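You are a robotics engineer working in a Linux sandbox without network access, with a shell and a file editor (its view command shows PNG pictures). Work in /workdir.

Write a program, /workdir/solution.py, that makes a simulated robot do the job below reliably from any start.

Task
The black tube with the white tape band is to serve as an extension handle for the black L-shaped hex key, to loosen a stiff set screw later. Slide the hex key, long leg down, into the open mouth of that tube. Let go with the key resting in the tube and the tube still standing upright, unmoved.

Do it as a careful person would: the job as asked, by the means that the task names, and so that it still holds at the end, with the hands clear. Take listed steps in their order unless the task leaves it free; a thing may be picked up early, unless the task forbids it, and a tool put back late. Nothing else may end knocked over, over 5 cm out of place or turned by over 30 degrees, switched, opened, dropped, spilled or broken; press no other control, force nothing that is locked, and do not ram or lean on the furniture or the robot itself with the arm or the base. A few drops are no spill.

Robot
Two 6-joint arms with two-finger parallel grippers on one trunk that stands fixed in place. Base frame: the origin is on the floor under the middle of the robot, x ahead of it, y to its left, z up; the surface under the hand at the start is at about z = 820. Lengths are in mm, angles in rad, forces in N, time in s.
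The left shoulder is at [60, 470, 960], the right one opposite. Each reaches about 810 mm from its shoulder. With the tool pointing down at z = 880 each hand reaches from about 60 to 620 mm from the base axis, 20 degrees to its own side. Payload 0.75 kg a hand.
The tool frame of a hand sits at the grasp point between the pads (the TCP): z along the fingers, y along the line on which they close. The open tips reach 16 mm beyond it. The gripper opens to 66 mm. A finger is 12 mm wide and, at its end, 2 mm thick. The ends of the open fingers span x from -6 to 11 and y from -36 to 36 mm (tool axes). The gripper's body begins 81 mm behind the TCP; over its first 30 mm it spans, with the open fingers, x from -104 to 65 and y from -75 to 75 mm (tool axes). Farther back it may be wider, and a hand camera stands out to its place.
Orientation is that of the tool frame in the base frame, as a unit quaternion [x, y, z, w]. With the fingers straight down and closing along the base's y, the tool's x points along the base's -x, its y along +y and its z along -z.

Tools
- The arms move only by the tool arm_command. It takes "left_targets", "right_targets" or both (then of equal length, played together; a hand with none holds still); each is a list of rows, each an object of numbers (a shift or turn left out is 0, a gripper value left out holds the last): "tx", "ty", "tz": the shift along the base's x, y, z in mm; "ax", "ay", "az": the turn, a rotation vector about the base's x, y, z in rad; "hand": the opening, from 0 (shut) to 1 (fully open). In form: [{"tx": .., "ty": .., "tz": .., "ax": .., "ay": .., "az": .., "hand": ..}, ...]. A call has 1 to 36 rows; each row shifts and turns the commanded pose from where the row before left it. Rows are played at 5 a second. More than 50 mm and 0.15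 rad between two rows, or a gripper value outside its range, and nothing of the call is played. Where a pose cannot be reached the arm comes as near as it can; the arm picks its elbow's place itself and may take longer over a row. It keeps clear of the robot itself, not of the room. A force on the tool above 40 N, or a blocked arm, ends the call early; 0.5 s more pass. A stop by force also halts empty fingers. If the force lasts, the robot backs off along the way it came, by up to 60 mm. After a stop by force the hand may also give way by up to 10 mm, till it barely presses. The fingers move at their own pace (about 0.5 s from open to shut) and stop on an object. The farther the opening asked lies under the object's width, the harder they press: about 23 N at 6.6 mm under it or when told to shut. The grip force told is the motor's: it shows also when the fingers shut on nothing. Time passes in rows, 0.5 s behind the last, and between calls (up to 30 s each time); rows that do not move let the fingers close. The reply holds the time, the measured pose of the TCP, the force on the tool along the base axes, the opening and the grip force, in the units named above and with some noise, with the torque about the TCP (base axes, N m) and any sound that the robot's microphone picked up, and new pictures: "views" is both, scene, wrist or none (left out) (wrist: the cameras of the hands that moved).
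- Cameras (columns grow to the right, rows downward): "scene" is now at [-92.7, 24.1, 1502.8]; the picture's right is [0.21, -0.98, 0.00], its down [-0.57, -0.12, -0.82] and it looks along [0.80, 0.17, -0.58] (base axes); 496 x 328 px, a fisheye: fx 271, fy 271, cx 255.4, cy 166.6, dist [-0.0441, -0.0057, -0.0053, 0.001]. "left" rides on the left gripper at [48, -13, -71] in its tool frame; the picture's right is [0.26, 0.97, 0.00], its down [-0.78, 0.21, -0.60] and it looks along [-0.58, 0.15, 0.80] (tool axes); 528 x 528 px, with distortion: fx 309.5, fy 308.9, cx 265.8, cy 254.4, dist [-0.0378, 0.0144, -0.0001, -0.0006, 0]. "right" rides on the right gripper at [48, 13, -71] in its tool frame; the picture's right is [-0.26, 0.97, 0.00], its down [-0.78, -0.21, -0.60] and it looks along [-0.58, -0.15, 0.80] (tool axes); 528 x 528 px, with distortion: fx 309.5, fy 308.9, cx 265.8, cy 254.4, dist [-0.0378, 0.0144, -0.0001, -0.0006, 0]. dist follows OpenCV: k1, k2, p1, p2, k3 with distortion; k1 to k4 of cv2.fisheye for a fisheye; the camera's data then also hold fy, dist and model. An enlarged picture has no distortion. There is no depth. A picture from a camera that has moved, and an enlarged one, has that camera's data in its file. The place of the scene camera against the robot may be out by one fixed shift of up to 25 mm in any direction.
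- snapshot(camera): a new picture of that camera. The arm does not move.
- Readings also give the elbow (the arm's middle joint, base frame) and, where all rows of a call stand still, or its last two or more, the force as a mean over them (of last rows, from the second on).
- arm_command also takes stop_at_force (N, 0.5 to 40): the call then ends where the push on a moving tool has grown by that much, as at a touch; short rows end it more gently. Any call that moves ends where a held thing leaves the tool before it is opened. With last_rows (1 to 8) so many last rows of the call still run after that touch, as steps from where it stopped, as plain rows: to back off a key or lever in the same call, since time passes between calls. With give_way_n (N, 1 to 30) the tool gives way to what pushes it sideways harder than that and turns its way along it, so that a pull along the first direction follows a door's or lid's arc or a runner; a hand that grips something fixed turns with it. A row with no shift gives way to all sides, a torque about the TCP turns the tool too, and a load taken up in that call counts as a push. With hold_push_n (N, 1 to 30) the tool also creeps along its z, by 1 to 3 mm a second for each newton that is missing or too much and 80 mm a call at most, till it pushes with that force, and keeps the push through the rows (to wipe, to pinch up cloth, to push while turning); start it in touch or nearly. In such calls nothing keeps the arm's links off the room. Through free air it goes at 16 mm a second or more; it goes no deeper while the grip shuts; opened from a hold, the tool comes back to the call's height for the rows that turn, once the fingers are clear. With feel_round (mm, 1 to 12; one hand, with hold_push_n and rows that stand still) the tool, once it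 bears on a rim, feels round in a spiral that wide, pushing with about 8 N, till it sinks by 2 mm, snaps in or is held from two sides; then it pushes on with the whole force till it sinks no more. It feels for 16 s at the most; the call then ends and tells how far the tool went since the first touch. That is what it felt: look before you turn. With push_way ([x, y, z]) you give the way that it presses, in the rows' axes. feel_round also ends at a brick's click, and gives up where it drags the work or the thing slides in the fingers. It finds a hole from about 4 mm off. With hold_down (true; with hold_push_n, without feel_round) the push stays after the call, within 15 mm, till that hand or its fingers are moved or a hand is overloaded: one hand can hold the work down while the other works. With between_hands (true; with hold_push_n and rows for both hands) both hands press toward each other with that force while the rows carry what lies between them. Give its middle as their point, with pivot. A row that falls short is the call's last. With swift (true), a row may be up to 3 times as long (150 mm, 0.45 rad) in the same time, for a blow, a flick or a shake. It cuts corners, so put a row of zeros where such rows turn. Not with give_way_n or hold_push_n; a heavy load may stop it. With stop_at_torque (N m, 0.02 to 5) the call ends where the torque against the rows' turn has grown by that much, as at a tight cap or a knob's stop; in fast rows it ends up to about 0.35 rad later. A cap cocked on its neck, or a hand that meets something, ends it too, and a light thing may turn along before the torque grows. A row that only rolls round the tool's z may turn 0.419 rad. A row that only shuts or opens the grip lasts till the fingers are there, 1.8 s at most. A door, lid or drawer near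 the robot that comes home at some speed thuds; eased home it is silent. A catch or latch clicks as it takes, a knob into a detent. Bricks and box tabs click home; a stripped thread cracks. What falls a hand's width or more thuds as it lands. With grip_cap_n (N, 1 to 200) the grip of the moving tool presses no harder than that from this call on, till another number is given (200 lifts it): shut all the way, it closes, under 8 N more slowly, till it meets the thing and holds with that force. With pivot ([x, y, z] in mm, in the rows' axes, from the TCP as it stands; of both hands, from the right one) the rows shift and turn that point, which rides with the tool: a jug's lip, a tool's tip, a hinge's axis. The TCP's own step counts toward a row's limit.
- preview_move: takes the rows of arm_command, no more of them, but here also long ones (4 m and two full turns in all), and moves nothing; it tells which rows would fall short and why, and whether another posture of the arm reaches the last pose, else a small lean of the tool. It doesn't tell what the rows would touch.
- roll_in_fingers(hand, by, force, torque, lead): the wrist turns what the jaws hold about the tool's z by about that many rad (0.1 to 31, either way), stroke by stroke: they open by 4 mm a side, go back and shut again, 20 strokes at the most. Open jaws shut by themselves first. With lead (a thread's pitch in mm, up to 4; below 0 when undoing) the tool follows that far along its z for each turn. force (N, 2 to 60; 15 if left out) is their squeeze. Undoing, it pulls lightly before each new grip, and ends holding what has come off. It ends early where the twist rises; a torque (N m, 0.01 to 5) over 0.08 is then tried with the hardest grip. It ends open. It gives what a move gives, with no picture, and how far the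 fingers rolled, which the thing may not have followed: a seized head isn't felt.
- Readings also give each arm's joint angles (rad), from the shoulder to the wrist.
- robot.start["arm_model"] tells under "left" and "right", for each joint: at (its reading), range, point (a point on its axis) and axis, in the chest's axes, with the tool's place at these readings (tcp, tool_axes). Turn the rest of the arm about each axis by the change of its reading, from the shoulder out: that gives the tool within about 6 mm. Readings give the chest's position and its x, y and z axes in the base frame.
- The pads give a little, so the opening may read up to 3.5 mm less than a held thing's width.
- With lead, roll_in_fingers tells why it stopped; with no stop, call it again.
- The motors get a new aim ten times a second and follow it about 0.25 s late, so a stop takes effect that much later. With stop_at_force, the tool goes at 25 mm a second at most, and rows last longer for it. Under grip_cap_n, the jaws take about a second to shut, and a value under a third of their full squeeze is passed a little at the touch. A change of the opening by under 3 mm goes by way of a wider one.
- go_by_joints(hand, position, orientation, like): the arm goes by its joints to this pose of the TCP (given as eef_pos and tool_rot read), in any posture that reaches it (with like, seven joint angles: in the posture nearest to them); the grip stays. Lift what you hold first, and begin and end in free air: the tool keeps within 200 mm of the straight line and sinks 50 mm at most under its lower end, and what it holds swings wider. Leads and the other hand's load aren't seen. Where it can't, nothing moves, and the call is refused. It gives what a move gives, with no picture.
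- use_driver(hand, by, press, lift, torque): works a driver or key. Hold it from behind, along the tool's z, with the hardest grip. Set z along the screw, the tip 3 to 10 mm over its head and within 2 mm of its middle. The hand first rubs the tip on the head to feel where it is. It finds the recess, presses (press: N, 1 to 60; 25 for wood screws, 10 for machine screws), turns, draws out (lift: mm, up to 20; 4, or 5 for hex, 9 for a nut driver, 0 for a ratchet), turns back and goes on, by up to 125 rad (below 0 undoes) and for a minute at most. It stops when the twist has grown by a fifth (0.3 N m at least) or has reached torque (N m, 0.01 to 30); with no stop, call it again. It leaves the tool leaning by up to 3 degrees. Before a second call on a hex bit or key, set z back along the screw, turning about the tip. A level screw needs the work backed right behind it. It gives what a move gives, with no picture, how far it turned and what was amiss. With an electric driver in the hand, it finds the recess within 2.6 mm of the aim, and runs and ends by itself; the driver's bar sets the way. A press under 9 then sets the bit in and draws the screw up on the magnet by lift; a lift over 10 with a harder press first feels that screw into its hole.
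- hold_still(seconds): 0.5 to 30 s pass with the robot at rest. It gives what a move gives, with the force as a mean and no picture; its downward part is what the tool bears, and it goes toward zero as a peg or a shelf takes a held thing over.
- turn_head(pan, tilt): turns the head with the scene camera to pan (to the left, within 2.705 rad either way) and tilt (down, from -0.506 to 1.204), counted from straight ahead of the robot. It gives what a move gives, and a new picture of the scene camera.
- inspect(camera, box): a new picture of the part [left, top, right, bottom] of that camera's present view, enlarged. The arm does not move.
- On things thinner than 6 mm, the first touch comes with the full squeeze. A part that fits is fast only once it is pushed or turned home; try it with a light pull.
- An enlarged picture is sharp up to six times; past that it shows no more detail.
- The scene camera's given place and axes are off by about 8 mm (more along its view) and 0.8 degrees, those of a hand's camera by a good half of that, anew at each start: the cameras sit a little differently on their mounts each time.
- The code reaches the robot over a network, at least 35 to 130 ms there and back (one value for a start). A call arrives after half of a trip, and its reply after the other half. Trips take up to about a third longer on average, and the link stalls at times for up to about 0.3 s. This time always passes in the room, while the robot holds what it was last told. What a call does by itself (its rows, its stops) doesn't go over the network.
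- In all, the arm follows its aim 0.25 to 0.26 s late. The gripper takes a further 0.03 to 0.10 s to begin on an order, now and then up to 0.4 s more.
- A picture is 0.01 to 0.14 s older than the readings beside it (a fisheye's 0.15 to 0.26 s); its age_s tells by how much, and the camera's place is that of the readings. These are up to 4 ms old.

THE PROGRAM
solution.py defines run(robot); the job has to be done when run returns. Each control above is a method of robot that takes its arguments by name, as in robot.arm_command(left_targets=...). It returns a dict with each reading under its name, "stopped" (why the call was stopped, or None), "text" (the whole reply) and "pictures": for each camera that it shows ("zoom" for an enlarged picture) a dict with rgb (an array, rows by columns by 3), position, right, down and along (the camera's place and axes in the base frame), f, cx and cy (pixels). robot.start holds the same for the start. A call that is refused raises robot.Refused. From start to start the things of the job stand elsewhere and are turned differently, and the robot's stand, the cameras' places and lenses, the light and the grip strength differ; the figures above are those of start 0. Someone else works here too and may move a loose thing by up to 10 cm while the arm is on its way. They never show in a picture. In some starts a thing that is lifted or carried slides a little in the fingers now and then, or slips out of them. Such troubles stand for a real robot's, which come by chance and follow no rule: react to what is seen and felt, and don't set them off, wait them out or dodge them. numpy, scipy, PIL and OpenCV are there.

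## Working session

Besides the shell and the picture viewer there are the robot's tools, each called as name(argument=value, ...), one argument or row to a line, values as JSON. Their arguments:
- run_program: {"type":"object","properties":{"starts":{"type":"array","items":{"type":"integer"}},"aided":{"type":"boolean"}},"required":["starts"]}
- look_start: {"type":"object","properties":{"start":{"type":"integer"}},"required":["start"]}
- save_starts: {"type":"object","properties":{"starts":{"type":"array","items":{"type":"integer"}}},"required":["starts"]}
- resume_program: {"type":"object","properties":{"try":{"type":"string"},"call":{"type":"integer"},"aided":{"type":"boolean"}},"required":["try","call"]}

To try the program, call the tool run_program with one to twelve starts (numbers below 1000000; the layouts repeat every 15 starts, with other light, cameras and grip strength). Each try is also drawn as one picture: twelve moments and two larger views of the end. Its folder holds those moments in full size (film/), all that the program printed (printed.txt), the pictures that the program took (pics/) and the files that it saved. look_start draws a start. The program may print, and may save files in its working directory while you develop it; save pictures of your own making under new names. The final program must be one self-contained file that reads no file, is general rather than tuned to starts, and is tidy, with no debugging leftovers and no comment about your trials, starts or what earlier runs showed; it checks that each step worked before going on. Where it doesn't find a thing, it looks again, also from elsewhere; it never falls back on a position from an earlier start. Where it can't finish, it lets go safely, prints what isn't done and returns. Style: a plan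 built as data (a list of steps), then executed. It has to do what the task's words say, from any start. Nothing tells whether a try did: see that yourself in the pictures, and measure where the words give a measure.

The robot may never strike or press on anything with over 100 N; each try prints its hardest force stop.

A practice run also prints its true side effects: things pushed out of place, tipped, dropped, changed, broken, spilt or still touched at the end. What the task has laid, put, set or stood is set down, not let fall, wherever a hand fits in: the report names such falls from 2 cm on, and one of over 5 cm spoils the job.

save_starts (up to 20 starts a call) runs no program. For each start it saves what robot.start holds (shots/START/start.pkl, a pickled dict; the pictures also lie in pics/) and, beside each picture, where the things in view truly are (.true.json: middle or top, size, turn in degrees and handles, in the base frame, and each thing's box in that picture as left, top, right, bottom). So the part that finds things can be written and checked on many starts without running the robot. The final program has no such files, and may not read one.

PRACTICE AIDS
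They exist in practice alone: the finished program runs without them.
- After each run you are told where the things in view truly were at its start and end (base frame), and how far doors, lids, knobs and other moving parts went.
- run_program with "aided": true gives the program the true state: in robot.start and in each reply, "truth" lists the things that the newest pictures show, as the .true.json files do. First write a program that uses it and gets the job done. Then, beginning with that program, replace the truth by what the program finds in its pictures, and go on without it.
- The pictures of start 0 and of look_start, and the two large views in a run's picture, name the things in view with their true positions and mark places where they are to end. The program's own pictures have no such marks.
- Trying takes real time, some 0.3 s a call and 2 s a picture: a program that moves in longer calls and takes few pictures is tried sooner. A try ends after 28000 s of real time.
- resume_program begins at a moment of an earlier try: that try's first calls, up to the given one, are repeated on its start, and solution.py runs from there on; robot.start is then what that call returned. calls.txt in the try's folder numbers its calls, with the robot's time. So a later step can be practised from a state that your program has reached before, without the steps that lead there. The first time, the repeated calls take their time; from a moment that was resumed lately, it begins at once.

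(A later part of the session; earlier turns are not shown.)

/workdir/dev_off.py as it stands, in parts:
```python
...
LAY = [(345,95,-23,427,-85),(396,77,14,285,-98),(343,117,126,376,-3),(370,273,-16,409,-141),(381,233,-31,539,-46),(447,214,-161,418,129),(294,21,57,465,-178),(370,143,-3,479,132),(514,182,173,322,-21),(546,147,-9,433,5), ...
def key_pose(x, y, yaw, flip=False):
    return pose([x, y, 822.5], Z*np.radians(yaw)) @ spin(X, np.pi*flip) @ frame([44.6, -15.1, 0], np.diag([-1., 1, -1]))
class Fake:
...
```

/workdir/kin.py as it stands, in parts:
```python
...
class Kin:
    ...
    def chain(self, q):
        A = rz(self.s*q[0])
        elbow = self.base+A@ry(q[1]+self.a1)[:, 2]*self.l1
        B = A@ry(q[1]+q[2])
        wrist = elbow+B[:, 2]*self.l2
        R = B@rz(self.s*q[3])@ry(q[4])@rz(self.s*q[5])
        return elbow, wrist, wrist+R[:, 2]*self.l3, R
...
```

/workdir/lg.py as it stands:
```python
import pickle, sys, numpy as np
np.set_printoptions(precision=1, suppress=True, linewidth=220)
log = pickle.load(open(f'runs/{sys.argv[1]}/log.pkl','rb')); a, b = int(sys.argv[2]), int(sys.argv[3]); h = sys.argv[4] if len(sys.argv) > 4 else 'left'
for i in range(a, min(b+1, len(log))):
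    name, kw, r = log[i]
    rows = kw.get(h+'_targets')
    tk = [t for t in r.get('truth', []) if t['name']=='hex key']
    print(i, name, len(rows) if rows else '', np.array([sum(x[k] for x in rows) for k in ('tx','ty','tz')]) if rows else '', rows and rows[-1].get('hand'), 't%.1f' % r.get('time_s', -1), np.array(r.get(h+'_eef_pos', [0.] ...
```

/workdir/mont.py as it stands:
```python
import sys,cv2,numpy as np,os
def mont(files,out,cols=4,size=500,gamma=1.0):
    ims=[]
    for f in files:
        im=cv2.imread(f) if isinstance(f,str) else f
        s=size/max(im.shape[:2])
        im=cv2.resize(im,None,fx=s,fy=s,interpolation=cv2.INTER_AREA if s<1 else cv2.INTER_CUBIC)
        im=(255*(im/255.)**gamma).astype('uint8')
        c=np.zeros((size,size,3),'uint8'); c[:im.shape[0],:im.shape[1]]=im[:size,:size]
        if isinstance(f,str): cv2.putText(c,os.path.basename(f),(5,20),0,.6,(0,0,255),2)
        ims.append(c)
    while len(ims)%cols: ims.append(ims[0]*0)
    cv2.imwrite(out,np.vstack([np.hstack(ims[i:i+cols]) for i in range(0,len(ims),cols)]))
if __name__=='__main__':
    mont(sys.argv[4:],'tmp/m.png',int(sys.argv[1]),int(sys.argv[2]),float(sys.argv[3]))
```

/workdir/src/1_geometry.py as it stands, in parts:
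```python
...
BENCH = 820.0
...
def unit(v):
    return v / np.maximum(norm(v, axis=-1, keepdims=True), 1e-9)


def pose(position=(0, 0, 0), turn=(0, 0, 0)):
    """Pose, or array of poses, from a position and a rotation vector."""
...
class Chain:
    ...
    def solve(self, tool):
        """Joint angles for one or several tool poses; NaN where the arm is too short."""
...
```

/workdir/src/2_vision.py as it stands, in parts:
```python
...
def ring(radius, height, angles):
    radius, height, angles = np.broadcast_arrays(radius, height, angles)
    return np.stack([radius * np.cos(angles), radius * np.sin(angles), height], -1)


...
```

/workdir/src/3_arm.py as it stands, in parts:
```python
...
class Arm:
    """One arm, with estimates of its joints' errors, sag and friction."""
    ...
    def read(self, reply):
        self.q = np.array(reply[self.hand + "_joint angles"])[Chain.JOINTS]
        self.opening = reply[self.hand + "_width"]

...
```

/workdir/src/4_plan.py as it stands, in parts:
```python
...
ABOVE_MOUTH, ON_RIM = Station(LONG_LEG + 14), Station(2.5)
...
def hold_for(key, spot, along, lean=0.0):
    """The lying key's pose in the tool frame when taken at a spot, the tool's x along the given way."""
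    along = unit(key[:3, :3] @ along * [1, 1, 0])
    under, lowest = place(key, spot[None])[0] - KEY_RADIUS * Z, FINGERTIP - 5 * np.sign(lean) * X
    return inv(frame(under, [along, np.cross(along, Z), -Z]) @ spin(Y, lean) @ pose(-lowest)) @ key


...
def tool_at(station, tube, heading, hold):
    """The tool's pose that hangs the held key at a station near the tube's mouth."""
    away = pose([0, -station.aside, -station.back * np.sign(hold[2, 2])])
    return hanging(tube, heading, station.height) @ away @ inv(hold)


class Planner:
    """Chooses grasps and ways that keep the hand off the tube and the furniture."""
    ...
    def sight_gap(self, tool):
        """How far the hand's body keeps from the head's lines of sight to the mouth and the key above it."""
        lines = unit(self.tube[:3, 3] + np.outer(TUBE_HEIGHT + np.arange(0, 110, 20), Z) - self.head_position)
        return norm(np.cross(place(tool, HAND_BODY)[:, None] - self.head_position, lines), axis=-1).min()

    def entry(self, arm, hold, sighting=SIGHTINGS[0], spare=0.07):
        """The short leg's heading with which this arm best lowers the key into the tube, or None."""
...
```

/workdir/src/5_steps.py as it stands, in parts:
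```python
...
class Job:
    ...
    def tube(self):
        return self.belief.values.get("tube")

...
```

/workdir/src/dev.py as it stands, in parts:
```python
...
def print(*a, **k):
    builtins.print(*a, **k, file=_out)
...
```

```bash
cd /workdir && python mont.py 3 500 1.0 runs/023_start101/sees/058_head.jpg runs/023_start101/sees/059_head.jpg runs/023_start101/sees/072_head.jpg runs/023_start109/sees/050_right.jpg runs/023_start105/sees/054_left.jpg runs/023_start105/sees/073_head.jpg; python lg.py 023_start105 40 67 | cut -c1-200; python - <<'EOF'
import pickle
log = pickle.load(open('/workdir/runs/023_start105/log.pkl','rb'))
for i in (41,42,43,44,47): print(i, log[i][0], log[i][2]['left_joint angles'], log[i][1] if log[i][0]=='go_by_joints' else '', log[i][2]['text'][:300].replace('\n',' | '))
EOF
```

```text
40 inspect   None t-1.0 [0.] F [0.] w None None ([391.0, 74.0, 842.0], None, 2) [] 
41 arm_command 27 [-28.6 -66.9 140. ] None t48.4 [432.5  56.8 900.8] F [-15.1  10.4  -3.1] w 0.2 22.6 ([404.0, 113.0, 822.0], None, 0) [] stopped in row 12 (left hand): the held thing left the tool; t
42 arm_command 16 [ 35.7  78.4 -49.1] None t49.8 [438.6  76.1 861.2] F [-7.   5.4  1. ] w 0.2 22.8 ([404.0, 113.0, 822.0], None, 0) [] 
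43 arm_command 2 [0. 0. 0.] 0.2727272727272727 t51.0 [438.   76.4 852.8] F [11.9 -8.3 -1.3] w 18.3 0.1 ([404.0, 113.0, 822.0], None, 0) [] 
44 arm_command 27 [-272.3  369.3   66.8] None t52.0 [438.9  75.5 869.1] F [-7.9  6.5  2.4] w 18.3 0.1 ([404.0, 113.0, 822.0], None, 0) [] 
45 inspect   None t-1.0 [0.] F [0.] w None None ([404.0, 113.0, 822.0], None, 0) [] 
46 inspect   None t-1.0 [0.] F [0.] w None None ([404.0, 113.0, 822.0], None, 0) [] 
47 arm_command 15 [  90.5 -118.2  154.4] None t54.8 [437.   76.2 860.2] F [ 3.8 -2.2  0. ] w 18.3 0.2 ([404.0, 113.0, 822.0], None, 0) [] 
48 snapshot   None t-1.0 [0.] F [0.] w None None ([404.0, 113.0, 822.0], None, 0) [] 
49 inspect   None t-1.0 [0.] F [0.] w None None ([404.0, 113.0, 822.0], None, 0) [] 
50 inspect   None t-1.0 [0.] F [0.] w None None ([404.0, 113.0, 822.0], None, 0) [] 
51 arm_command 15 [ -1.3   5.2 -93.7] None t56.7 [436.7  75.8 860.6] F [-0.9  1.5 -0.6] w 18.3 0.1 ([404.0, 113.0, 822.0], None, 0) [] 
52 arm_command 2 [0. 0. 0.] 0.2727272727272727 t57.7 [436.7  75.7 860.7] F [-0.7  1.2  0. ] w 18.3 0.1 ([404.0, 113.0, 822.0], None, 0) [] 
53 inspect   None t-1.0 [0.] F [0.] w None None ([404.0, 113.0, 822.0], None, 0) [] 
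54 snapshot   None t-1.0 [0.] F [0.] w None None ([404.0, 113.0, 822.0], None, 0) [] 
55 arm_command 12 [-13.3  13.2 -51.2] None t58.8 [437.   75.7 860.9] F [-0.8  1.4 -0.6] w 18.3 0.1 ([404.0, 113.0, 822.0], None, 0) [] 
56 arm_command 12 [-13.6  13.  -21.8] None t59.6 [436.9  74.3 869.6] F [-7.   5.3  1.4] w 18.3 0.1 ([404.0, 113.0, 822.0], None, 0) [] 
57 arm_command 12 [-10.7  11.5 -21.8] None t60.4 [435.9  73.2 874.3] F [-7.   4.3  3.2] w 18.3 0.0 ([404.0, 113.0, 822.0], None, 0) [] 
58 arm_command 12 [ -7.6   8.9 -18.3] None t61.2 [435.4  73.7 875. ] F [ 0.8 -0.2  1.5] w 18.3 0.0 ([404.0, 113.0, 822.0], None, 0) [] 
59 snapshot   None t-1.0 [0.] F [0.] w None None ([404.0, 113.0, 822.0], None, 0) [] 
60 arm_command 13 [ -6.9   5.9 -19.5] None t62.2 [433.5  73.8 877.1] F [-3.7  3.3  0.9] w 18.3 0.0 ([404.0, 113.0, 822.0], None, 0) [] 
61 arm_command 13 [ -2.    2.1 -12.8] None t63.0 [426.9  74.8 868.1] F [ 3.7 -1.9 -5.6] w 18.3 0.0 ([404.0, 113.0, 822.0], None, 0) [] 
62 arm_command 13 [  0.9  -0.1 -17.4] None t63.8 [424.9  74.6 875.2] F [ 7.2 -4.1 -5.6] w 18.3 0.0 ([404.0, 113.0, 822.0], None, 0) [] 
63 arm_command 13 [  2.5  -2.1 -25.6] None t64.9 [422.4  72.9 900.8] F [-8.   5.9  2.1] w 18.3 0.1 ([404.0, 113.0, 822.0], None, 0) [] 
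64 snapshot   None t-1.0 [0.] F [0.] w None None ([404.0, 113.0, 822.0], None, 0) [] 
65 arm_command 27 [  5.2  -8.  -19.6] None t65.9 [415.5  74.7 897.1] F [-1.6  2.1 -3.6] w 18.3 0.1 ([404.0, 113.0, 822.0], None, 0) [] 
66 arm_command 27 [-0.1 -0.3 -0.6] None t66.7 [407.3  77.2 901.5] F [ 15.6 -10.5  -4. ] w 18.3 0.1 ([404.0, 113.0, 822.0], None, 0) [] 
67 arm_command 31 [ 227.5  133.5 -140.3] None t67.6 [397.4  77.3 926.5] F [-2.9  2.1 -5.4] w 18.3 0.1 ([404.0, 113.0, 822.0], None, 0) [] 
41 arm_command [0.63, 0.737, 0.0, 1.096, 0.632, 1.312, 1.079]  time_s: 48.4 | left_eef_pos: [432.5, 56.8, 900.8] | left_tool_rot: [-0.289, 0.909, -0.196, -0.228] | left_force: [-15.1, 10.4, -3.1] | left_moment: [-0.22, -0.28, 0.24] | left_width: 0.2 | left_grasp_force: 22.6 | left_joint angles: [0.63, 0.737, 0.0, 1.096, 0.632, 1.312, 1.079] | left_elbow: [260.0, 327.7, 1144.4]
42 arm_command [0.649, 1.206, 0.0, 0.298, 0.475, 1.941, 1.583]  time_s: 49.8 | left_eef_pos: [438.6, 76.1, 861.2] | left_tool_rot: [-0.388, 0.881, 0.031, -0.271] | left_force: [-7.0, 5.4, 1.0] | left_moment: [0.03, 0.18, -0.08] | left_width: 0.2 | left_grasp_force: 22.8 | left_joint angles: [0.649, 1.206, 0.0, 0.298, 0.475, 1.941, 1.583] | left_elbow: [301.1, 288.3, 1012.1] | lef
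43 arm_command [0.649, 1.218, 0.0, 0.302, 0.473, 1.934, 1.581]  time_s: 51.0 | left_eef_pos: [438.0, 76.4, 852.8] | left_tool_rot: [-0.389, 0.879, 0.036, -0.272] | left_force: [11.9, -8.3, -1.3] | left_mean force: [11.0, -7.22, -1.59] | left_moment: [0.18, 0.35, -0.19] | left_width: 18.3 | left_grasp_force: 0.1 | left_joint angles: [0.649, 1.218, 0.0, 0.302, 0.473, 1.934, 1.581
44 arm_command [0.653, 1.21, 0.0, 0.258, 0.469, 1.965, 1.607]  time_s: 52.0 | left_eef_pos: [438.9, 75.5, 869.1] | left_tool_rot: [-0.392, 0.881, 0.032, -0.264] | left_force: [-7.9, 6.5, 2.4] | left_moment: [-0.18, -0.29, 0.12] | left_width: 18.3 | left_grasp_force: 0.1 | left_joint angles: [0.653, 1.21, 0.0, 0.258, 0.469, 1.965, 1.607] | left_elbow: [300.6, 285.6, 1009.9] | lef
47 arm_command [0.653, 1.23, 0.0, 0.253, 0.473, 1.969, 1.611]  time_s: 54.8 | left_eef_pos: [437.0, 76.2, 860.2] | left_tool_rot: [-0.393, 0.878, 0.04, -0.269] | left_force: [3.8, -2.2, 0.0] | left_moment: [0.25, 0.14, -0.11] | left_width: 18.3 | left_grasp_force: 0.2 | left_joint angles: [0.653, 1.23, 0.0, 0.253, 0.473, 1.969, 1.611] | left_elbow: [299.8, 288.7, 1002.1] | left 
```

View /workdir/tmp/m.png

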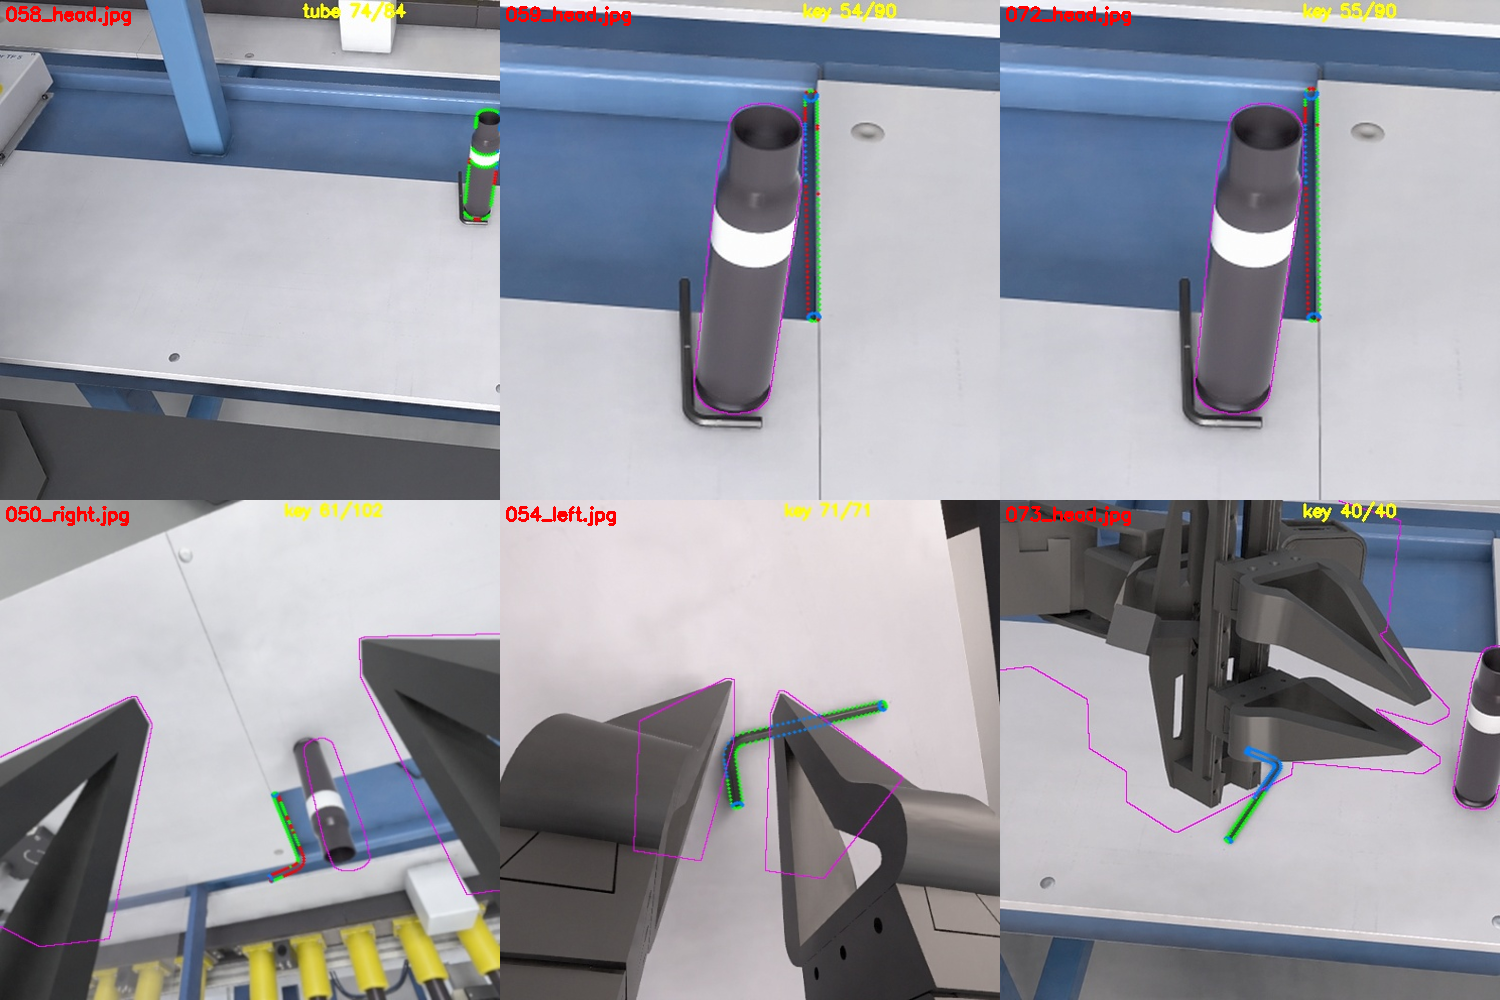

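```bash
cd /workdir && cat > o9.py <<'EOF'
exec(open('dev_off.py').read())
dbg = lambda *a: None
rb = Fake(0); arms = [Arm(rb, 'left'), Arm(rb, 'right')]
print(arms[0].chain.limits)
H = np.array([-93, 24, 1503.])
for i, (x, y, yaw, tx, ty) in enumerate(LAY):
    P = Planner(arms, pose([tx, ty, BENCH]), H)
    print(i, tx, ty)
    for flip in (0, 1):
        key = key_pose(x, y, yaw, flip)
        for along in (-Y, Y):
            hold = hold_for(key, 29*Y, along)
            print('   flip', flip, 'along', along[1], end=': ')
            for arm in arms:
                e = P.entry(arm, hold, spare=0.1)
                if e is not None:
                    t = tool_at(ABOVE_MOUTH, P.tube, e, hold)
                    print(arm.hand[0], 'z', t[:2, 2], 'side %.2f gap %.0f' % (abs(ring(1,0,e)[:2] @ unit((P.tube[:3,3]-H)[:2])), P.sight_gap(t)), arm.chain.solve(t)[3:], end=' | ')
            print()
EOF
python o9.py
```

```text
[[-3.05 -1.82  0.4  -3.05  0.22 -3.05]
 [ 3.05  1.22  3.11  3.05  1.9   3.05]]
0 427 -85
   flip 0 along -1.0: l z [-0.04 -1.  ] side 0.99 gap 67 [ 1.74  0.94 -0.29] | r z [0.26 0.97] side 1.00 gap 74 [2.15 0.91 2.33] | 
   flip 0 along 1.0: l z [ 0.12 -0.99] side 0.95 gap 74 [1.93 0.76 2.66] | r z [0.48 0.88] side 0.96 gap 44 [ 2.58  0.71 -1.12] | 
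   flip 1 along -1.0: l z [-0.02 -1.  ] side 0.98 gap 74 [1.91 0.87 2.64] | r z [0.5  0.87] side 0.95 gap 59 [ 2.4   0.75 -0.98] | 
   flip 1 along 1.0: l z [-0.14 -0.99] side 1.00 gap 68 [ 1.78  1.01 -0.38] | r z [0.28 0.96] side 1.00 gap 81 [2.04 0.95 2.42] | 
1 285 -98
   flip 0 along -1.0: l z [-0.5  -0.87] side 0.98 gap 73 [ 1.64  1.26 -0.23] | r z [-0.22  0.98] side 0.86 gap 59 [1.79 1.29 2.46] | 
   flip 0 along 1.0: l z [-0.28 -0.96] side 1.00 gap 82 [1.81 1.02 2.71] | r z [-0.22  0.98] side 0.86 gap 77 [ 1.79  1.29 -0.68] | 
   flip 1 along -1.0: l z [-0.37 -0.93] side 1.00 gap 73 [1.82 1.09 2.64] | r z [-0.24  0.97] side 0.85 gap 57 [ 1.72  1.35 -0.61] | 
   flip 1 along 1.0: l z [-0.48 -0.88] side 0.98 gap 84 [ 1.72  1.22 -0.41] | r z [-0.24  0.97] side 0.85 gap 57 [1.73 1.34 2.52] | 
2 376 -3
   flip 0 along -1.0: l z [-0.28 -0.96] side 0.97 gap 73 [ 1.68  1.28 -0.36] | r z [-0.33  0.94] side 0.92 gap 61 [1.7  1.32 2.66] | 
   flip 0 along 1.0: l z [-0.28 -0.96] side 0.97 gap 69 [1.69 1.27 2.76] | r z [-0.33  0.94] side 0.92 gap 84 [ 1.69  1.32 -0.47] | 
   flip 1 along -1.0: l z [-0.26 -0.97] side 0.98 gap 68 [1.76 1.23 2.63] | r z [-0.46  0.89] side 0.86 gap 52 [ 1.59  1.47 -0.24] | 
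   flip 1 along 1.0: l z [-0.14 -0.99] side 1.00 gap 79 [ 1.85  1.11 -0.58] | r z [-0.24  0.97] side 0.96 gap 66 [1.71 1.24 2.73] | 
3 409 -141
   flip 0 along -1.0: l z [ 0. -1.] side 0.95 gap 59 [ 1.74  0.78 -0.24] | r z [0.26 0.97] side 1.00 gap 73 [2.06 1.01 2.35] | 
   flip 0 along 1.0: l z [ 0.12 -0.99] side 0.91 gap 60 [1.91 0.65 2.73] | r z [0.48 0.88] side 0.98 gap 56 [ 2.45  0.79 -1.04] | 
   flip 1 along -1.0: l z [-0.02 -1.  ] side 0.96 gap 67 [1.9  0.75 2.7 ] | r z [0.6 0.8] side 0.95 gap 59 [ 2.51  0.76 -1.09] | 
   flip 1 along 1.0: l z [-0.26 -0.97] side 1.00 gap 69 [ 1.67  1.03 -0.2 ] | r z [0.28 0.96] side 1.00 gap 76 [1.97 1.06 2.43] | 
4 539 -46
   flip 0 along -1.0: l z [ 0.46 -0.89] side 0.83 gap 42 [ 2.11  0.52 -0.61] | r z [0.48 0.88] side 0.92 gap 45 [2.34 0.64 2.26] | 
   flip 0 along 1.0: l z [ 0.35 -0.94] side 0.89 gap 56 [1.92 0.63 2.71] | r z [0.58 0.81] side 0.87 gap 19 [ 2.59  0.55 -1.09] | 
   flip 1 along -1.0: l z [ 0.33 -0.94] side 0.90 gap 35 [2.08 0.61 2.54] | r z [0.6 0.8] side 0.86 gap 46 [ 2.41  0.58 -0.93] | 
   flip 1 along 1.0: l z [ 0.44 -0.9 ] side 0.84 gap 12 [ 2.3   0.49 -0.79] | r z [0.6 0.8] side 0.86 gap 47 [2.44 0.57 2.19] | 
5 418 129
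   flip 0 along -1.0: l z [ 0.24 -0.97] side 1.00 gap 73 [ 1.93  1.08 -0.67] | r z [0.02 1.  ] side 0.97 gap 73 [1.95 0.73 2.65] | 
   flip 0 along 1.0: l z [-0.16 -0.99] side 0.93 gap 61 [1.64 1.44 2.68] | r z [-0.22  0.98] side 1.00 gap 75 [ 1.7   1.01 -0.24] | 
   flip 1 along -1.0: l z [-0.14 -0.99] side 0.94 gap 62 [1.68 1.41 2.57] | r z [-0.  1.] side 0.98 gap 65 [ 1.74  0.81 -0.24] | 
   flip 1 along 1.0: l z [ 0.1 -1. ] side 0.99 gap 80 [ 1.87  1.17 -0.67] | r z [0.16 0.99] side 0.93 gap 69 [1.97 0.63 2.66] | 
6 465 -178
   flip 0 along -1.0: l z [ 0.24 -0.97] side 0.83 gap 42 [ 1.59  0.49 -0.03] | r z [0.58 0.81] side 0.96 gap 66 [2.46 0.77 2.1 ] | 
   flip 0 along 1.0: l z [ 0.35 -0.94] side 0.76 gap 23 [1.88 0.34 2.82] | r z [0.94 0.34] side 0.64 gap 0 [-2.34  0.81 -2.19] | 
   flip 1 along -1.0: l z [ 0.22 -0.98] side 0.84 gap 24 [1.9  0.44 2.78] | r z [0.95 0.32] side 0.62 gap 18 [-2.52  0.75 -2.05] | 
   flip 1 along 1.0: l z [ 0.1 -1. ] side 0.90 gap 26 [ 1.71  0.59 -0.17] | r z [0.69 0.72] side 0.91 gap 63 [2.53 0.74 2.05] | 
7 479 132
   flip 0 along -1.0: l z [ 0.56 -0.83] side 0.92 gap 53 [ 2.3   0.79 -0.9 ] | r z [0.14 0.99] side 0.95 gap 58 [1.9  0.63 2.74] | 
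   flip 0 along 1.0: l z [ 0.35 -0.94] side 0.99 gap 85 [1.98 0.99 2.48] | r z [0.02 1.  ] side 0.98 gap 53 [ 1.74  0.78 -0.24] | 
   flip 1 along -1.0: l z [ 0.1 -1. ] side 1.00 gap 71 [1.81 1.2  2.55] | r z [0.28 0.96] side 0.89 gap 50 [ 1.86  0.53 -0.33] | 
   flip 1 along 1.0: l z [ 0.33 -0.94] side 0.99 gap 59 [ 2.06  0.96 -0.74] | r z [0.28 0.96] side 0.89 gap 56 [1.89 0.52 2.78] | 
8 322 -21
   flip 0 along -1.0: l z [-0.5  -0.87] side 0.92 gap 65 [ 1.62  1.42 -0.3 ] | r z [-0.44  0.9 ] side 0.84 gap 57 [1.66 1.41 2.62] | 
   flip 0 along 1.0: l z [-0.39 -0.92] side 0.96 gap 69 [1.68 1.31 2.75] | r z [-0.44  0.9 ] side 0.84 gap 75 [ 1.66  1.42 -0.51] | 
   flip 1 along -1.0: l z [-0.37 -0.93] side 0.96 gap 67 [1.74 1.26 2.62] | r z [-0.46  0.89] side 0.83 gap 52 [ 1.62  1.45 -0.39] | 
   flip 1 along 1.0: l z [-0.48 -0.88] side 0.92 gap 84 [ 1.66  1.39 -0.45] | r z [-0.46  0.89] side 0.83 gap 53 [1.62 1.45 2.74] | 
9 433 5
   flip 0 along -1.0: l z [ 0.24 -0.97] side 0.96 gap 62 [ 2.05  0.83 -0.66] | r z [0.02 1.  ] side 1.00 gap 74 [1.93 0.98 2.55] | 
   flip 0 along 1.0: l z [-0.04 -1.  ] side 1.00 gap 78 [1.77 1.1  2.72] | r z [0.02 1.  ] side 1.00 gap 75 [ 1.92  0.98 -0.58] | 
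   flip 1 along -1.0: l z [-0.14 -0.99] side 0.99 gap 71 [1.78 1.17 2.65] | r z [-0.  1.] side 1.00 gap 74 [ 1.8   1.04 -0.43] | 
   flip 1 along 1.0: l z [ 0.1 -1. ] side 0.99 gap 61 [ 2.    0.92 -0.65] | r z [-0.  1.] side 1.00 gap 76 [1.81 1.04 2.69] | 
10 436 -158
   flip 0 along -1.0: l z [ 0.24 -0.97] side 0.84 gap 43 [ 1.92  0.5  -0.39] | r z [0.48 0.88] side 0.99 gap 74 [2.35 0.83 2.17] | 
   flip 0 along 1.0: l z [ 0.24 -0.97] side 0.84 gap 42 [1.94 0.5  2.73] | r z [0.58 0.81] side 0.96 gap 44 [ 2.59  0.74 -1.14] | 
   flip 1 along -1.0: l z [ 0.1 -1. ] side 0.91 gap 45 [1.94 0.6  2.7 ] | r z [0.9  0.43] side 0.70 gap 27 [-2.64  0.72 -1.96] | 
   flip 1 along 1.0: l z [-0.02 -1.  ] side 0.95 gap 42 [ 1.77  0.75 -0.27] | r z [0.6 0.8] side 0.95 gap 76 [2.41 0.79 2.13] | 
11 506 -20
   flip 0 along -1.0: l z [ 0.46 -0.89] side 0.85 gap 44 [ 2.25  0.58 -0.77] | r z [0.48 0.88] side 0.91 gap 41 [2.49 0.6  2.13] | 
   flip 0 along 1.0: l z [ 0.24 -0.97] side 0.95 gap 75 [1.89 0.8  2.69] | r z [0.26 0.97] side 0.98 gap 55 [ 2.04  0.82 -0.64] | 
   flip 1 along -1.0: l z [ 0.1 -1. ] side 0.99 gap 74 [1.88 0.91 2.67] | r z [0.5  0.87] side 0.90 gap 51 [ 2.3   0.63 -0.84] | 
   flip 1 along 1.0: l z [ 0.44 -0.9 ] side 0.86 gap 16 [ 2.42  0.56 -0.93] | r z [0.5  0.87] side 0.90 gap 58 [2.33 0.62 2.28] | 
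12 420 -191
   flip 0 along -1.0: l z [ 0.24 -0.97] side 0.80 gap 38 [ 1.84  0.43 -0.29] | r z [0.48 0.88] side 0.99 gap 74 [2.27 0.88 2.22] | 
   flip 0 along 1.0: l z [ 0.24 -0.97] side 0.80 gap 33 [1.87 0.42 2.82] | r z [0.58 0.81] side 0.97 gap 51 [ 2.49  0.78 -1.08] | 
   flip 1 along -1.0: l z [ 0.1 -1. ] side 0.88 gap 37 [1.89 0.53 2.77] | 
   flip 1 along 1.0: l z [-0.02 -1.  ] side 0.93 gap 35 [ 1.72  0.68 -0.19] | r z [0.6 0.8] side 0.97 gap 83 [2.33 0.85 2.18] | 
13 397 33
   flip 0 along -1.0: l z [ 0. -1.] side 1.00 gap 74 [ 1.84  1.09 -0.54] | r z [-0.22  0.98] side 0.98 gap 68 [1.78 1.15 2.67] | 
   flip 0 along 1.0: l z [-0.16 -0.99] side 0.98 gap 71 [1.72 1.24 2.69] | r z [-0.33  0.94] side 0.95 gap 87 [ 1.69  1.28 -0.39] | 
   flip 1 along -1.0: l z [-0.26 -0.97] side 0.96 gap 65 [1.71 1.32 2.64] | r z [-0.35  0.94] side 0.94 gap 68 [ 1.62  1.32 -0.2 ] | 
   flip 1 along 1.0: l z [-0.02 -1.  ] side 1.00 gap 76 [ 1.91  1.07 -0.63] | r z [-0.12  0.99] side 0.99 gap 74 [1.77 1.08 2.73] | 
14 312 61
   flip 0 along -1.0: l z [-0.39 -0.92] side 0.88 gap 60 [ 1.64  1.44 -0.48] | r z [-0.33  0.94] side 0.97 gap 68 [1.81 1.14 2.62] | 
   flip 0 along 1.0: l z [-0.39 -0.92] side 0.88 gap 61 [1.64 1.44 2.65] | r z [-0.55  0.84] side 0.88 gap 79 [ 1.64  1.39 -0.37] | 
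   flip 1 along -1.0: l z [-0.37 -0.93] side 0.89 gap 60 [1.68 1.4  2.55] | r z [-0.56  0.83] side 0.87 gap 59 [ 1.6   1.42 -0.18] | 
   flip 1 along 1.0: l z [-0.37 -0.93] side 0.89 gap 80 [ 1.68  1.41 -0.58] | r z [-0.35  0.94] side 0.96 gap 71 [1.72 1.19 2.76] | 
```

```bash
cd /workdir && ls && wc -l src/*.py && cat build.sh final.sh && cat ed.py && cat src/1_geometry.py
```

```text
arm.py
build.sh
dev_off.py
ed.py
final.sh
kin.py
lg.py
lib0.py
mont.py
o1.py
o2.py
o3.py
o4.py
o5.py
o6.py
o7.py
o8.py
o9.py
old
pics
runs
shots
solution.py
src
start0
summ.sh
tmp
viewlog.py
vis.py
vis2.py
  155 src/1_geometry.py
  299 src/2_vision.py
  215 src/3_arm.py
  180 src/4_plan.py
  392 src/5_steps.py
  108 src/dev.py
   43 src/t_flat.py
   21 src/t_head.py
   17 src/t_hyst.py
   25 src/t_move.py
   24 src/t_slip.py
 1479 total
#!/bin/sh
cd /workdir && cat src/[1-5]_*.py src/dev.py > solution.py
#!/bin/sh
cd /workdir && cat src/[1-5]_*.py | grep -v "^ *dbg(" > solution.py && python -m pyflakes solution.py 2>/dev/null; python -c "import ast;ast.parse(open('/workdir/solution.py').read())"; wc -l solution.py
G, V, A, P, S = ('/workdir/src/' + n for n in ('1_geometry.py', '2_vision.py', '3_arm.py', '4_plan.py', '5_steps.py'))
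D = '/workdir/src/dev.py'
def sub(path, old, new):
    s = open(path).read()
    assert s.count(old) == 1, (path, old, s.count(old))
    open(path, 'w').write(s.replace(old, new))
"""Slides the hex key, long leg down, into the upright tube with the white tape band.

The key is taken from above by the end of its short leg, turned until its long leg hangs
straight down, steered into the tube by the head's and the hand's camera and let go on the rim.
Lengths are in mm, angles in rad; a pose is a 4 x 4 matrix.
"""
import copy
from collections import namedtuple
from contextlib import suppress
from itertools import product

import cv2
import numpy as np
from numpy.linalg import inv, norm
from scipy.ndimage import gaussian_filter1d, map_coordinates
from scipy.spatial.transform import Rotation

BENCH = 820.0
TUBE_HEIGHT, TUBE_RADIUS, NECK_START, NECK_RADIUS = 152.0, 16.7, 130.0, 14.1
BAND = (91.0, 110.3)
LONG_LEG, SHORT_LEG, BEND, KEY_RADIUS = 92.1, 33.0, 8.0, 2.5
FINGERTIP = np.array([3.0, 0.0, 16.5])
FULL_OPENING = 66.0
X, Y, Z = np.eye(3)
PINCH = FINGERTIP - KEY_RADIUS * Z


class Setback(Exception):
    """A step found that it did not work."""


# ---------------------------------------------------------------- geometry

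def unit(v):
    return v / np.maximum(norm(v, axis=-1, keepdims=True), 1e-9)


def pose(position=(0, 0, 0), turn=(0, 0, 0)):
    """Pose, or array of poses, from a position and a rotation vector."""
    position, turn = np.broadcast_arrays(np.asarray(position, float), np.asarray(turn, float))
    matrix = np.zeros(turn.shape[:-1] + (4, 4))
    rotations = Rotation.from_rotvec(turn.reshape(-1, 3).copy()).as_matrix()
    matrix[..., :3, :3] = rotations.reshape(turn.shape + (3,))
    matrix[..., :3, 3] = position
    matrix[..., 3, 3] = 1
    return matrix


def spin(axis, angle):
    return pose(turn=np.multiply.outer(angle, axis))


def frame(position, axes):
    matrix = pose(position)
    matrix[:3, :3] = Rotation.from_matrix(np.transpose(axes)).as_matrix()
    return matrix


def nudged(matrix, change, pivot):
    """A pose turned about a pivot and shifted; the change holds the shift, then the rotation vector."""
    return pose(pivot + change[..., :3], change[..., 3:]) @ pose(-pivot) @ matrix


def place(matrix, points):
    """Points given in a frame (or in each of several frames), in the outer frame."""
    return points @ np.swapaxes(matrix[..., :3, :3], -1, -2) + matrix[..., None, :3, 3]


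def difference(a, b):
    """Shift and rotation vector, along the outer axes, that lead from pose a to pose b."""
    return b[:3, 3] - a[:3, 3], Rotation.from_matrix(b[:3, :3] @ a[:3, :3].T).as_rotvec()


def between(a, b, step=10.0, turn_step=0.1):
    """Poses along the straight way from a (left out) to b."""
    shift, turn = difference(a, b)
    count = int(max(norm(shift) / step, norm(turn) / turn_step)) + 1
    share = np.arange(1, count + 1)[:, None] / count
    return nudged(a, share * np.r_[shift, turn], a[:3, 3])


def grid(*axes):
    return np.stack(np.meshgrid(*axes, indexing="ij"), -1).reshape(-1, len(axes))


class Chain:
    """Kinematics of one arm, elbow up and wrist bent one way."""

    JOINTS = [0, 1, 3, 4, 5, 6]
    WRIST_BEND = (0.22, 1.9)
    LEAST_ELBOW_BEND = 0.2

    def __init__(self, start, hand):
        model = start["arm_model"][hand]
        points, angles = np.array(model["point"]), model["at"]
        self.side = np.sign(model["axis"][0][2])
        self.shoulder = points[1] + np.round(start["chest position"])
        upper = spin(Z, -self.side * angles[0])[:3, :3] @ (points[3] - points[1])
        self.kink = np.arctan2(upper[0], upper[2]) - angles[1]
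        self.links = norm(upper), norm(points[5] - points[3]), norm(model["tcp"] - points[5])
        self.limits = np.array(model["range"])[self.JOINTS].T
        self.limits[:, 4] = self.WRIST_BEND
        self.limits[0, 2] = self.kink + self.LEAST_ELBOW_BEND

    def frames(self, q):
        """Poses of forearm (at the elbow) and tool."""
        q = np.moveaxis(q, -1, 0)
        upper, fore, hand = (pose(length * Z) for length in self.links)
        elbow = (pose(self.shoulder) @ spin(Z, self.side * q[0]) @ spin(Y, q[1] + self.kink)
                 @ upper @ spin(Y, q[2] - self.kink))
        wrist = spin(Z, self.side * q[3]) @ spin(Y, q[4]) @ spin(Z, self.side * q[5])
        return elbow, elbow @ fore @ wrist @ hand

    def tool(self, q):
        return self.frames(q)[1]

    def solve(self, tool):
        """Joint angles for one or several tool poses; NaN where the arm is too short."""
        upper, fore, hand = self.links
        wrist = tool[..., :3, 3] - hand * tool[..., :3, 2] - self.shoulder
        cosine = ((wrist ** 2).sum(-1) - upper ** 2 - fore ** 2) / (2 * upper * fore)
        bend = np.arccos(cosine.clip(-1, 1))
        heading = np.arctan2(wrist[..., 1], wrist[..., 0])
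        pitch = (np.arctan2(norm(wrist[..., :2], axis=-1), wrist[..., 2])
                 - np.arctan2(fore * np.sin(bend), upper + fore * np.cos(bend)))
        rest = spin(Y, -pitch - bend) @ spin(Z, -heading) @ tool
        q = np.stack([self.side * heading, pitch - self.kink, bend + self.kink,
                      self.side * np.arctan2(rest[..., 1, 2], rest[..., 0, 2]),
                      np.arccos(rest[..., 2, 2].clip(-1, 1)),
                      self.side * np.arctan2(rest[..., 2, 1], -rest[..., 2, 0])], -1)
        return np.where(cosine[..., None] < 1, q, np.nan)

    def line(self, start, goal, step=10.0):
        """Postures along the straight way between two tool poses, the start left out."""
        path = self.solve(np.concatenate([start[None], between(start, goal, step)]))
        return np.unwrap(path, axis=0)[1:]

    def sweep(self, start, goal, via=()):
        """Postures that turn the wrist joints evenly while the tool runs straight through the via points."""
        corners = np.vstack([self.tool(start)[:3, 3], *via, self.tool(goal)[:3, 3]])
        lengths = np.r_[0, np.cumsum(norm(np.diff(corners, axis=0), axis=1) + 1)]
        share = np.linspace(0, 1, int(max(lengths[-1] / 25, norm(goal - start) / 0.13)) + 3)
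        points = np.transpose([np.interp(share * lengths[-1], lengths, axis) for axis in corners.T])
        path = start + share[:, None] * (goal - start)
        for _ in range(5):
            reached = self.tool(path[:, None] + 1e-4 * np.eye(4, 6, -1))[..., :3, 3]
            slopes = (reached[:, 1:] - reached[:, :1]) / 1e-4
            pull = slopes @ (points - reached[:, 0])[..., None]
            path[:, :3] += np.linalg.solve(slopes @ slopes.swapaxes(1, 2) + 70 ** 2 * np.eye(3), pull)[..., 0]
        return path[1:]

    def slack(self, q, axis=None):
        """Least distance of the joints from their limits; negative if a posture is out of reach."""
        return np.nan_to_num(np.minimum(q - self.limits[0], self.limits[1] - q), nan=-1).min(axis)
```

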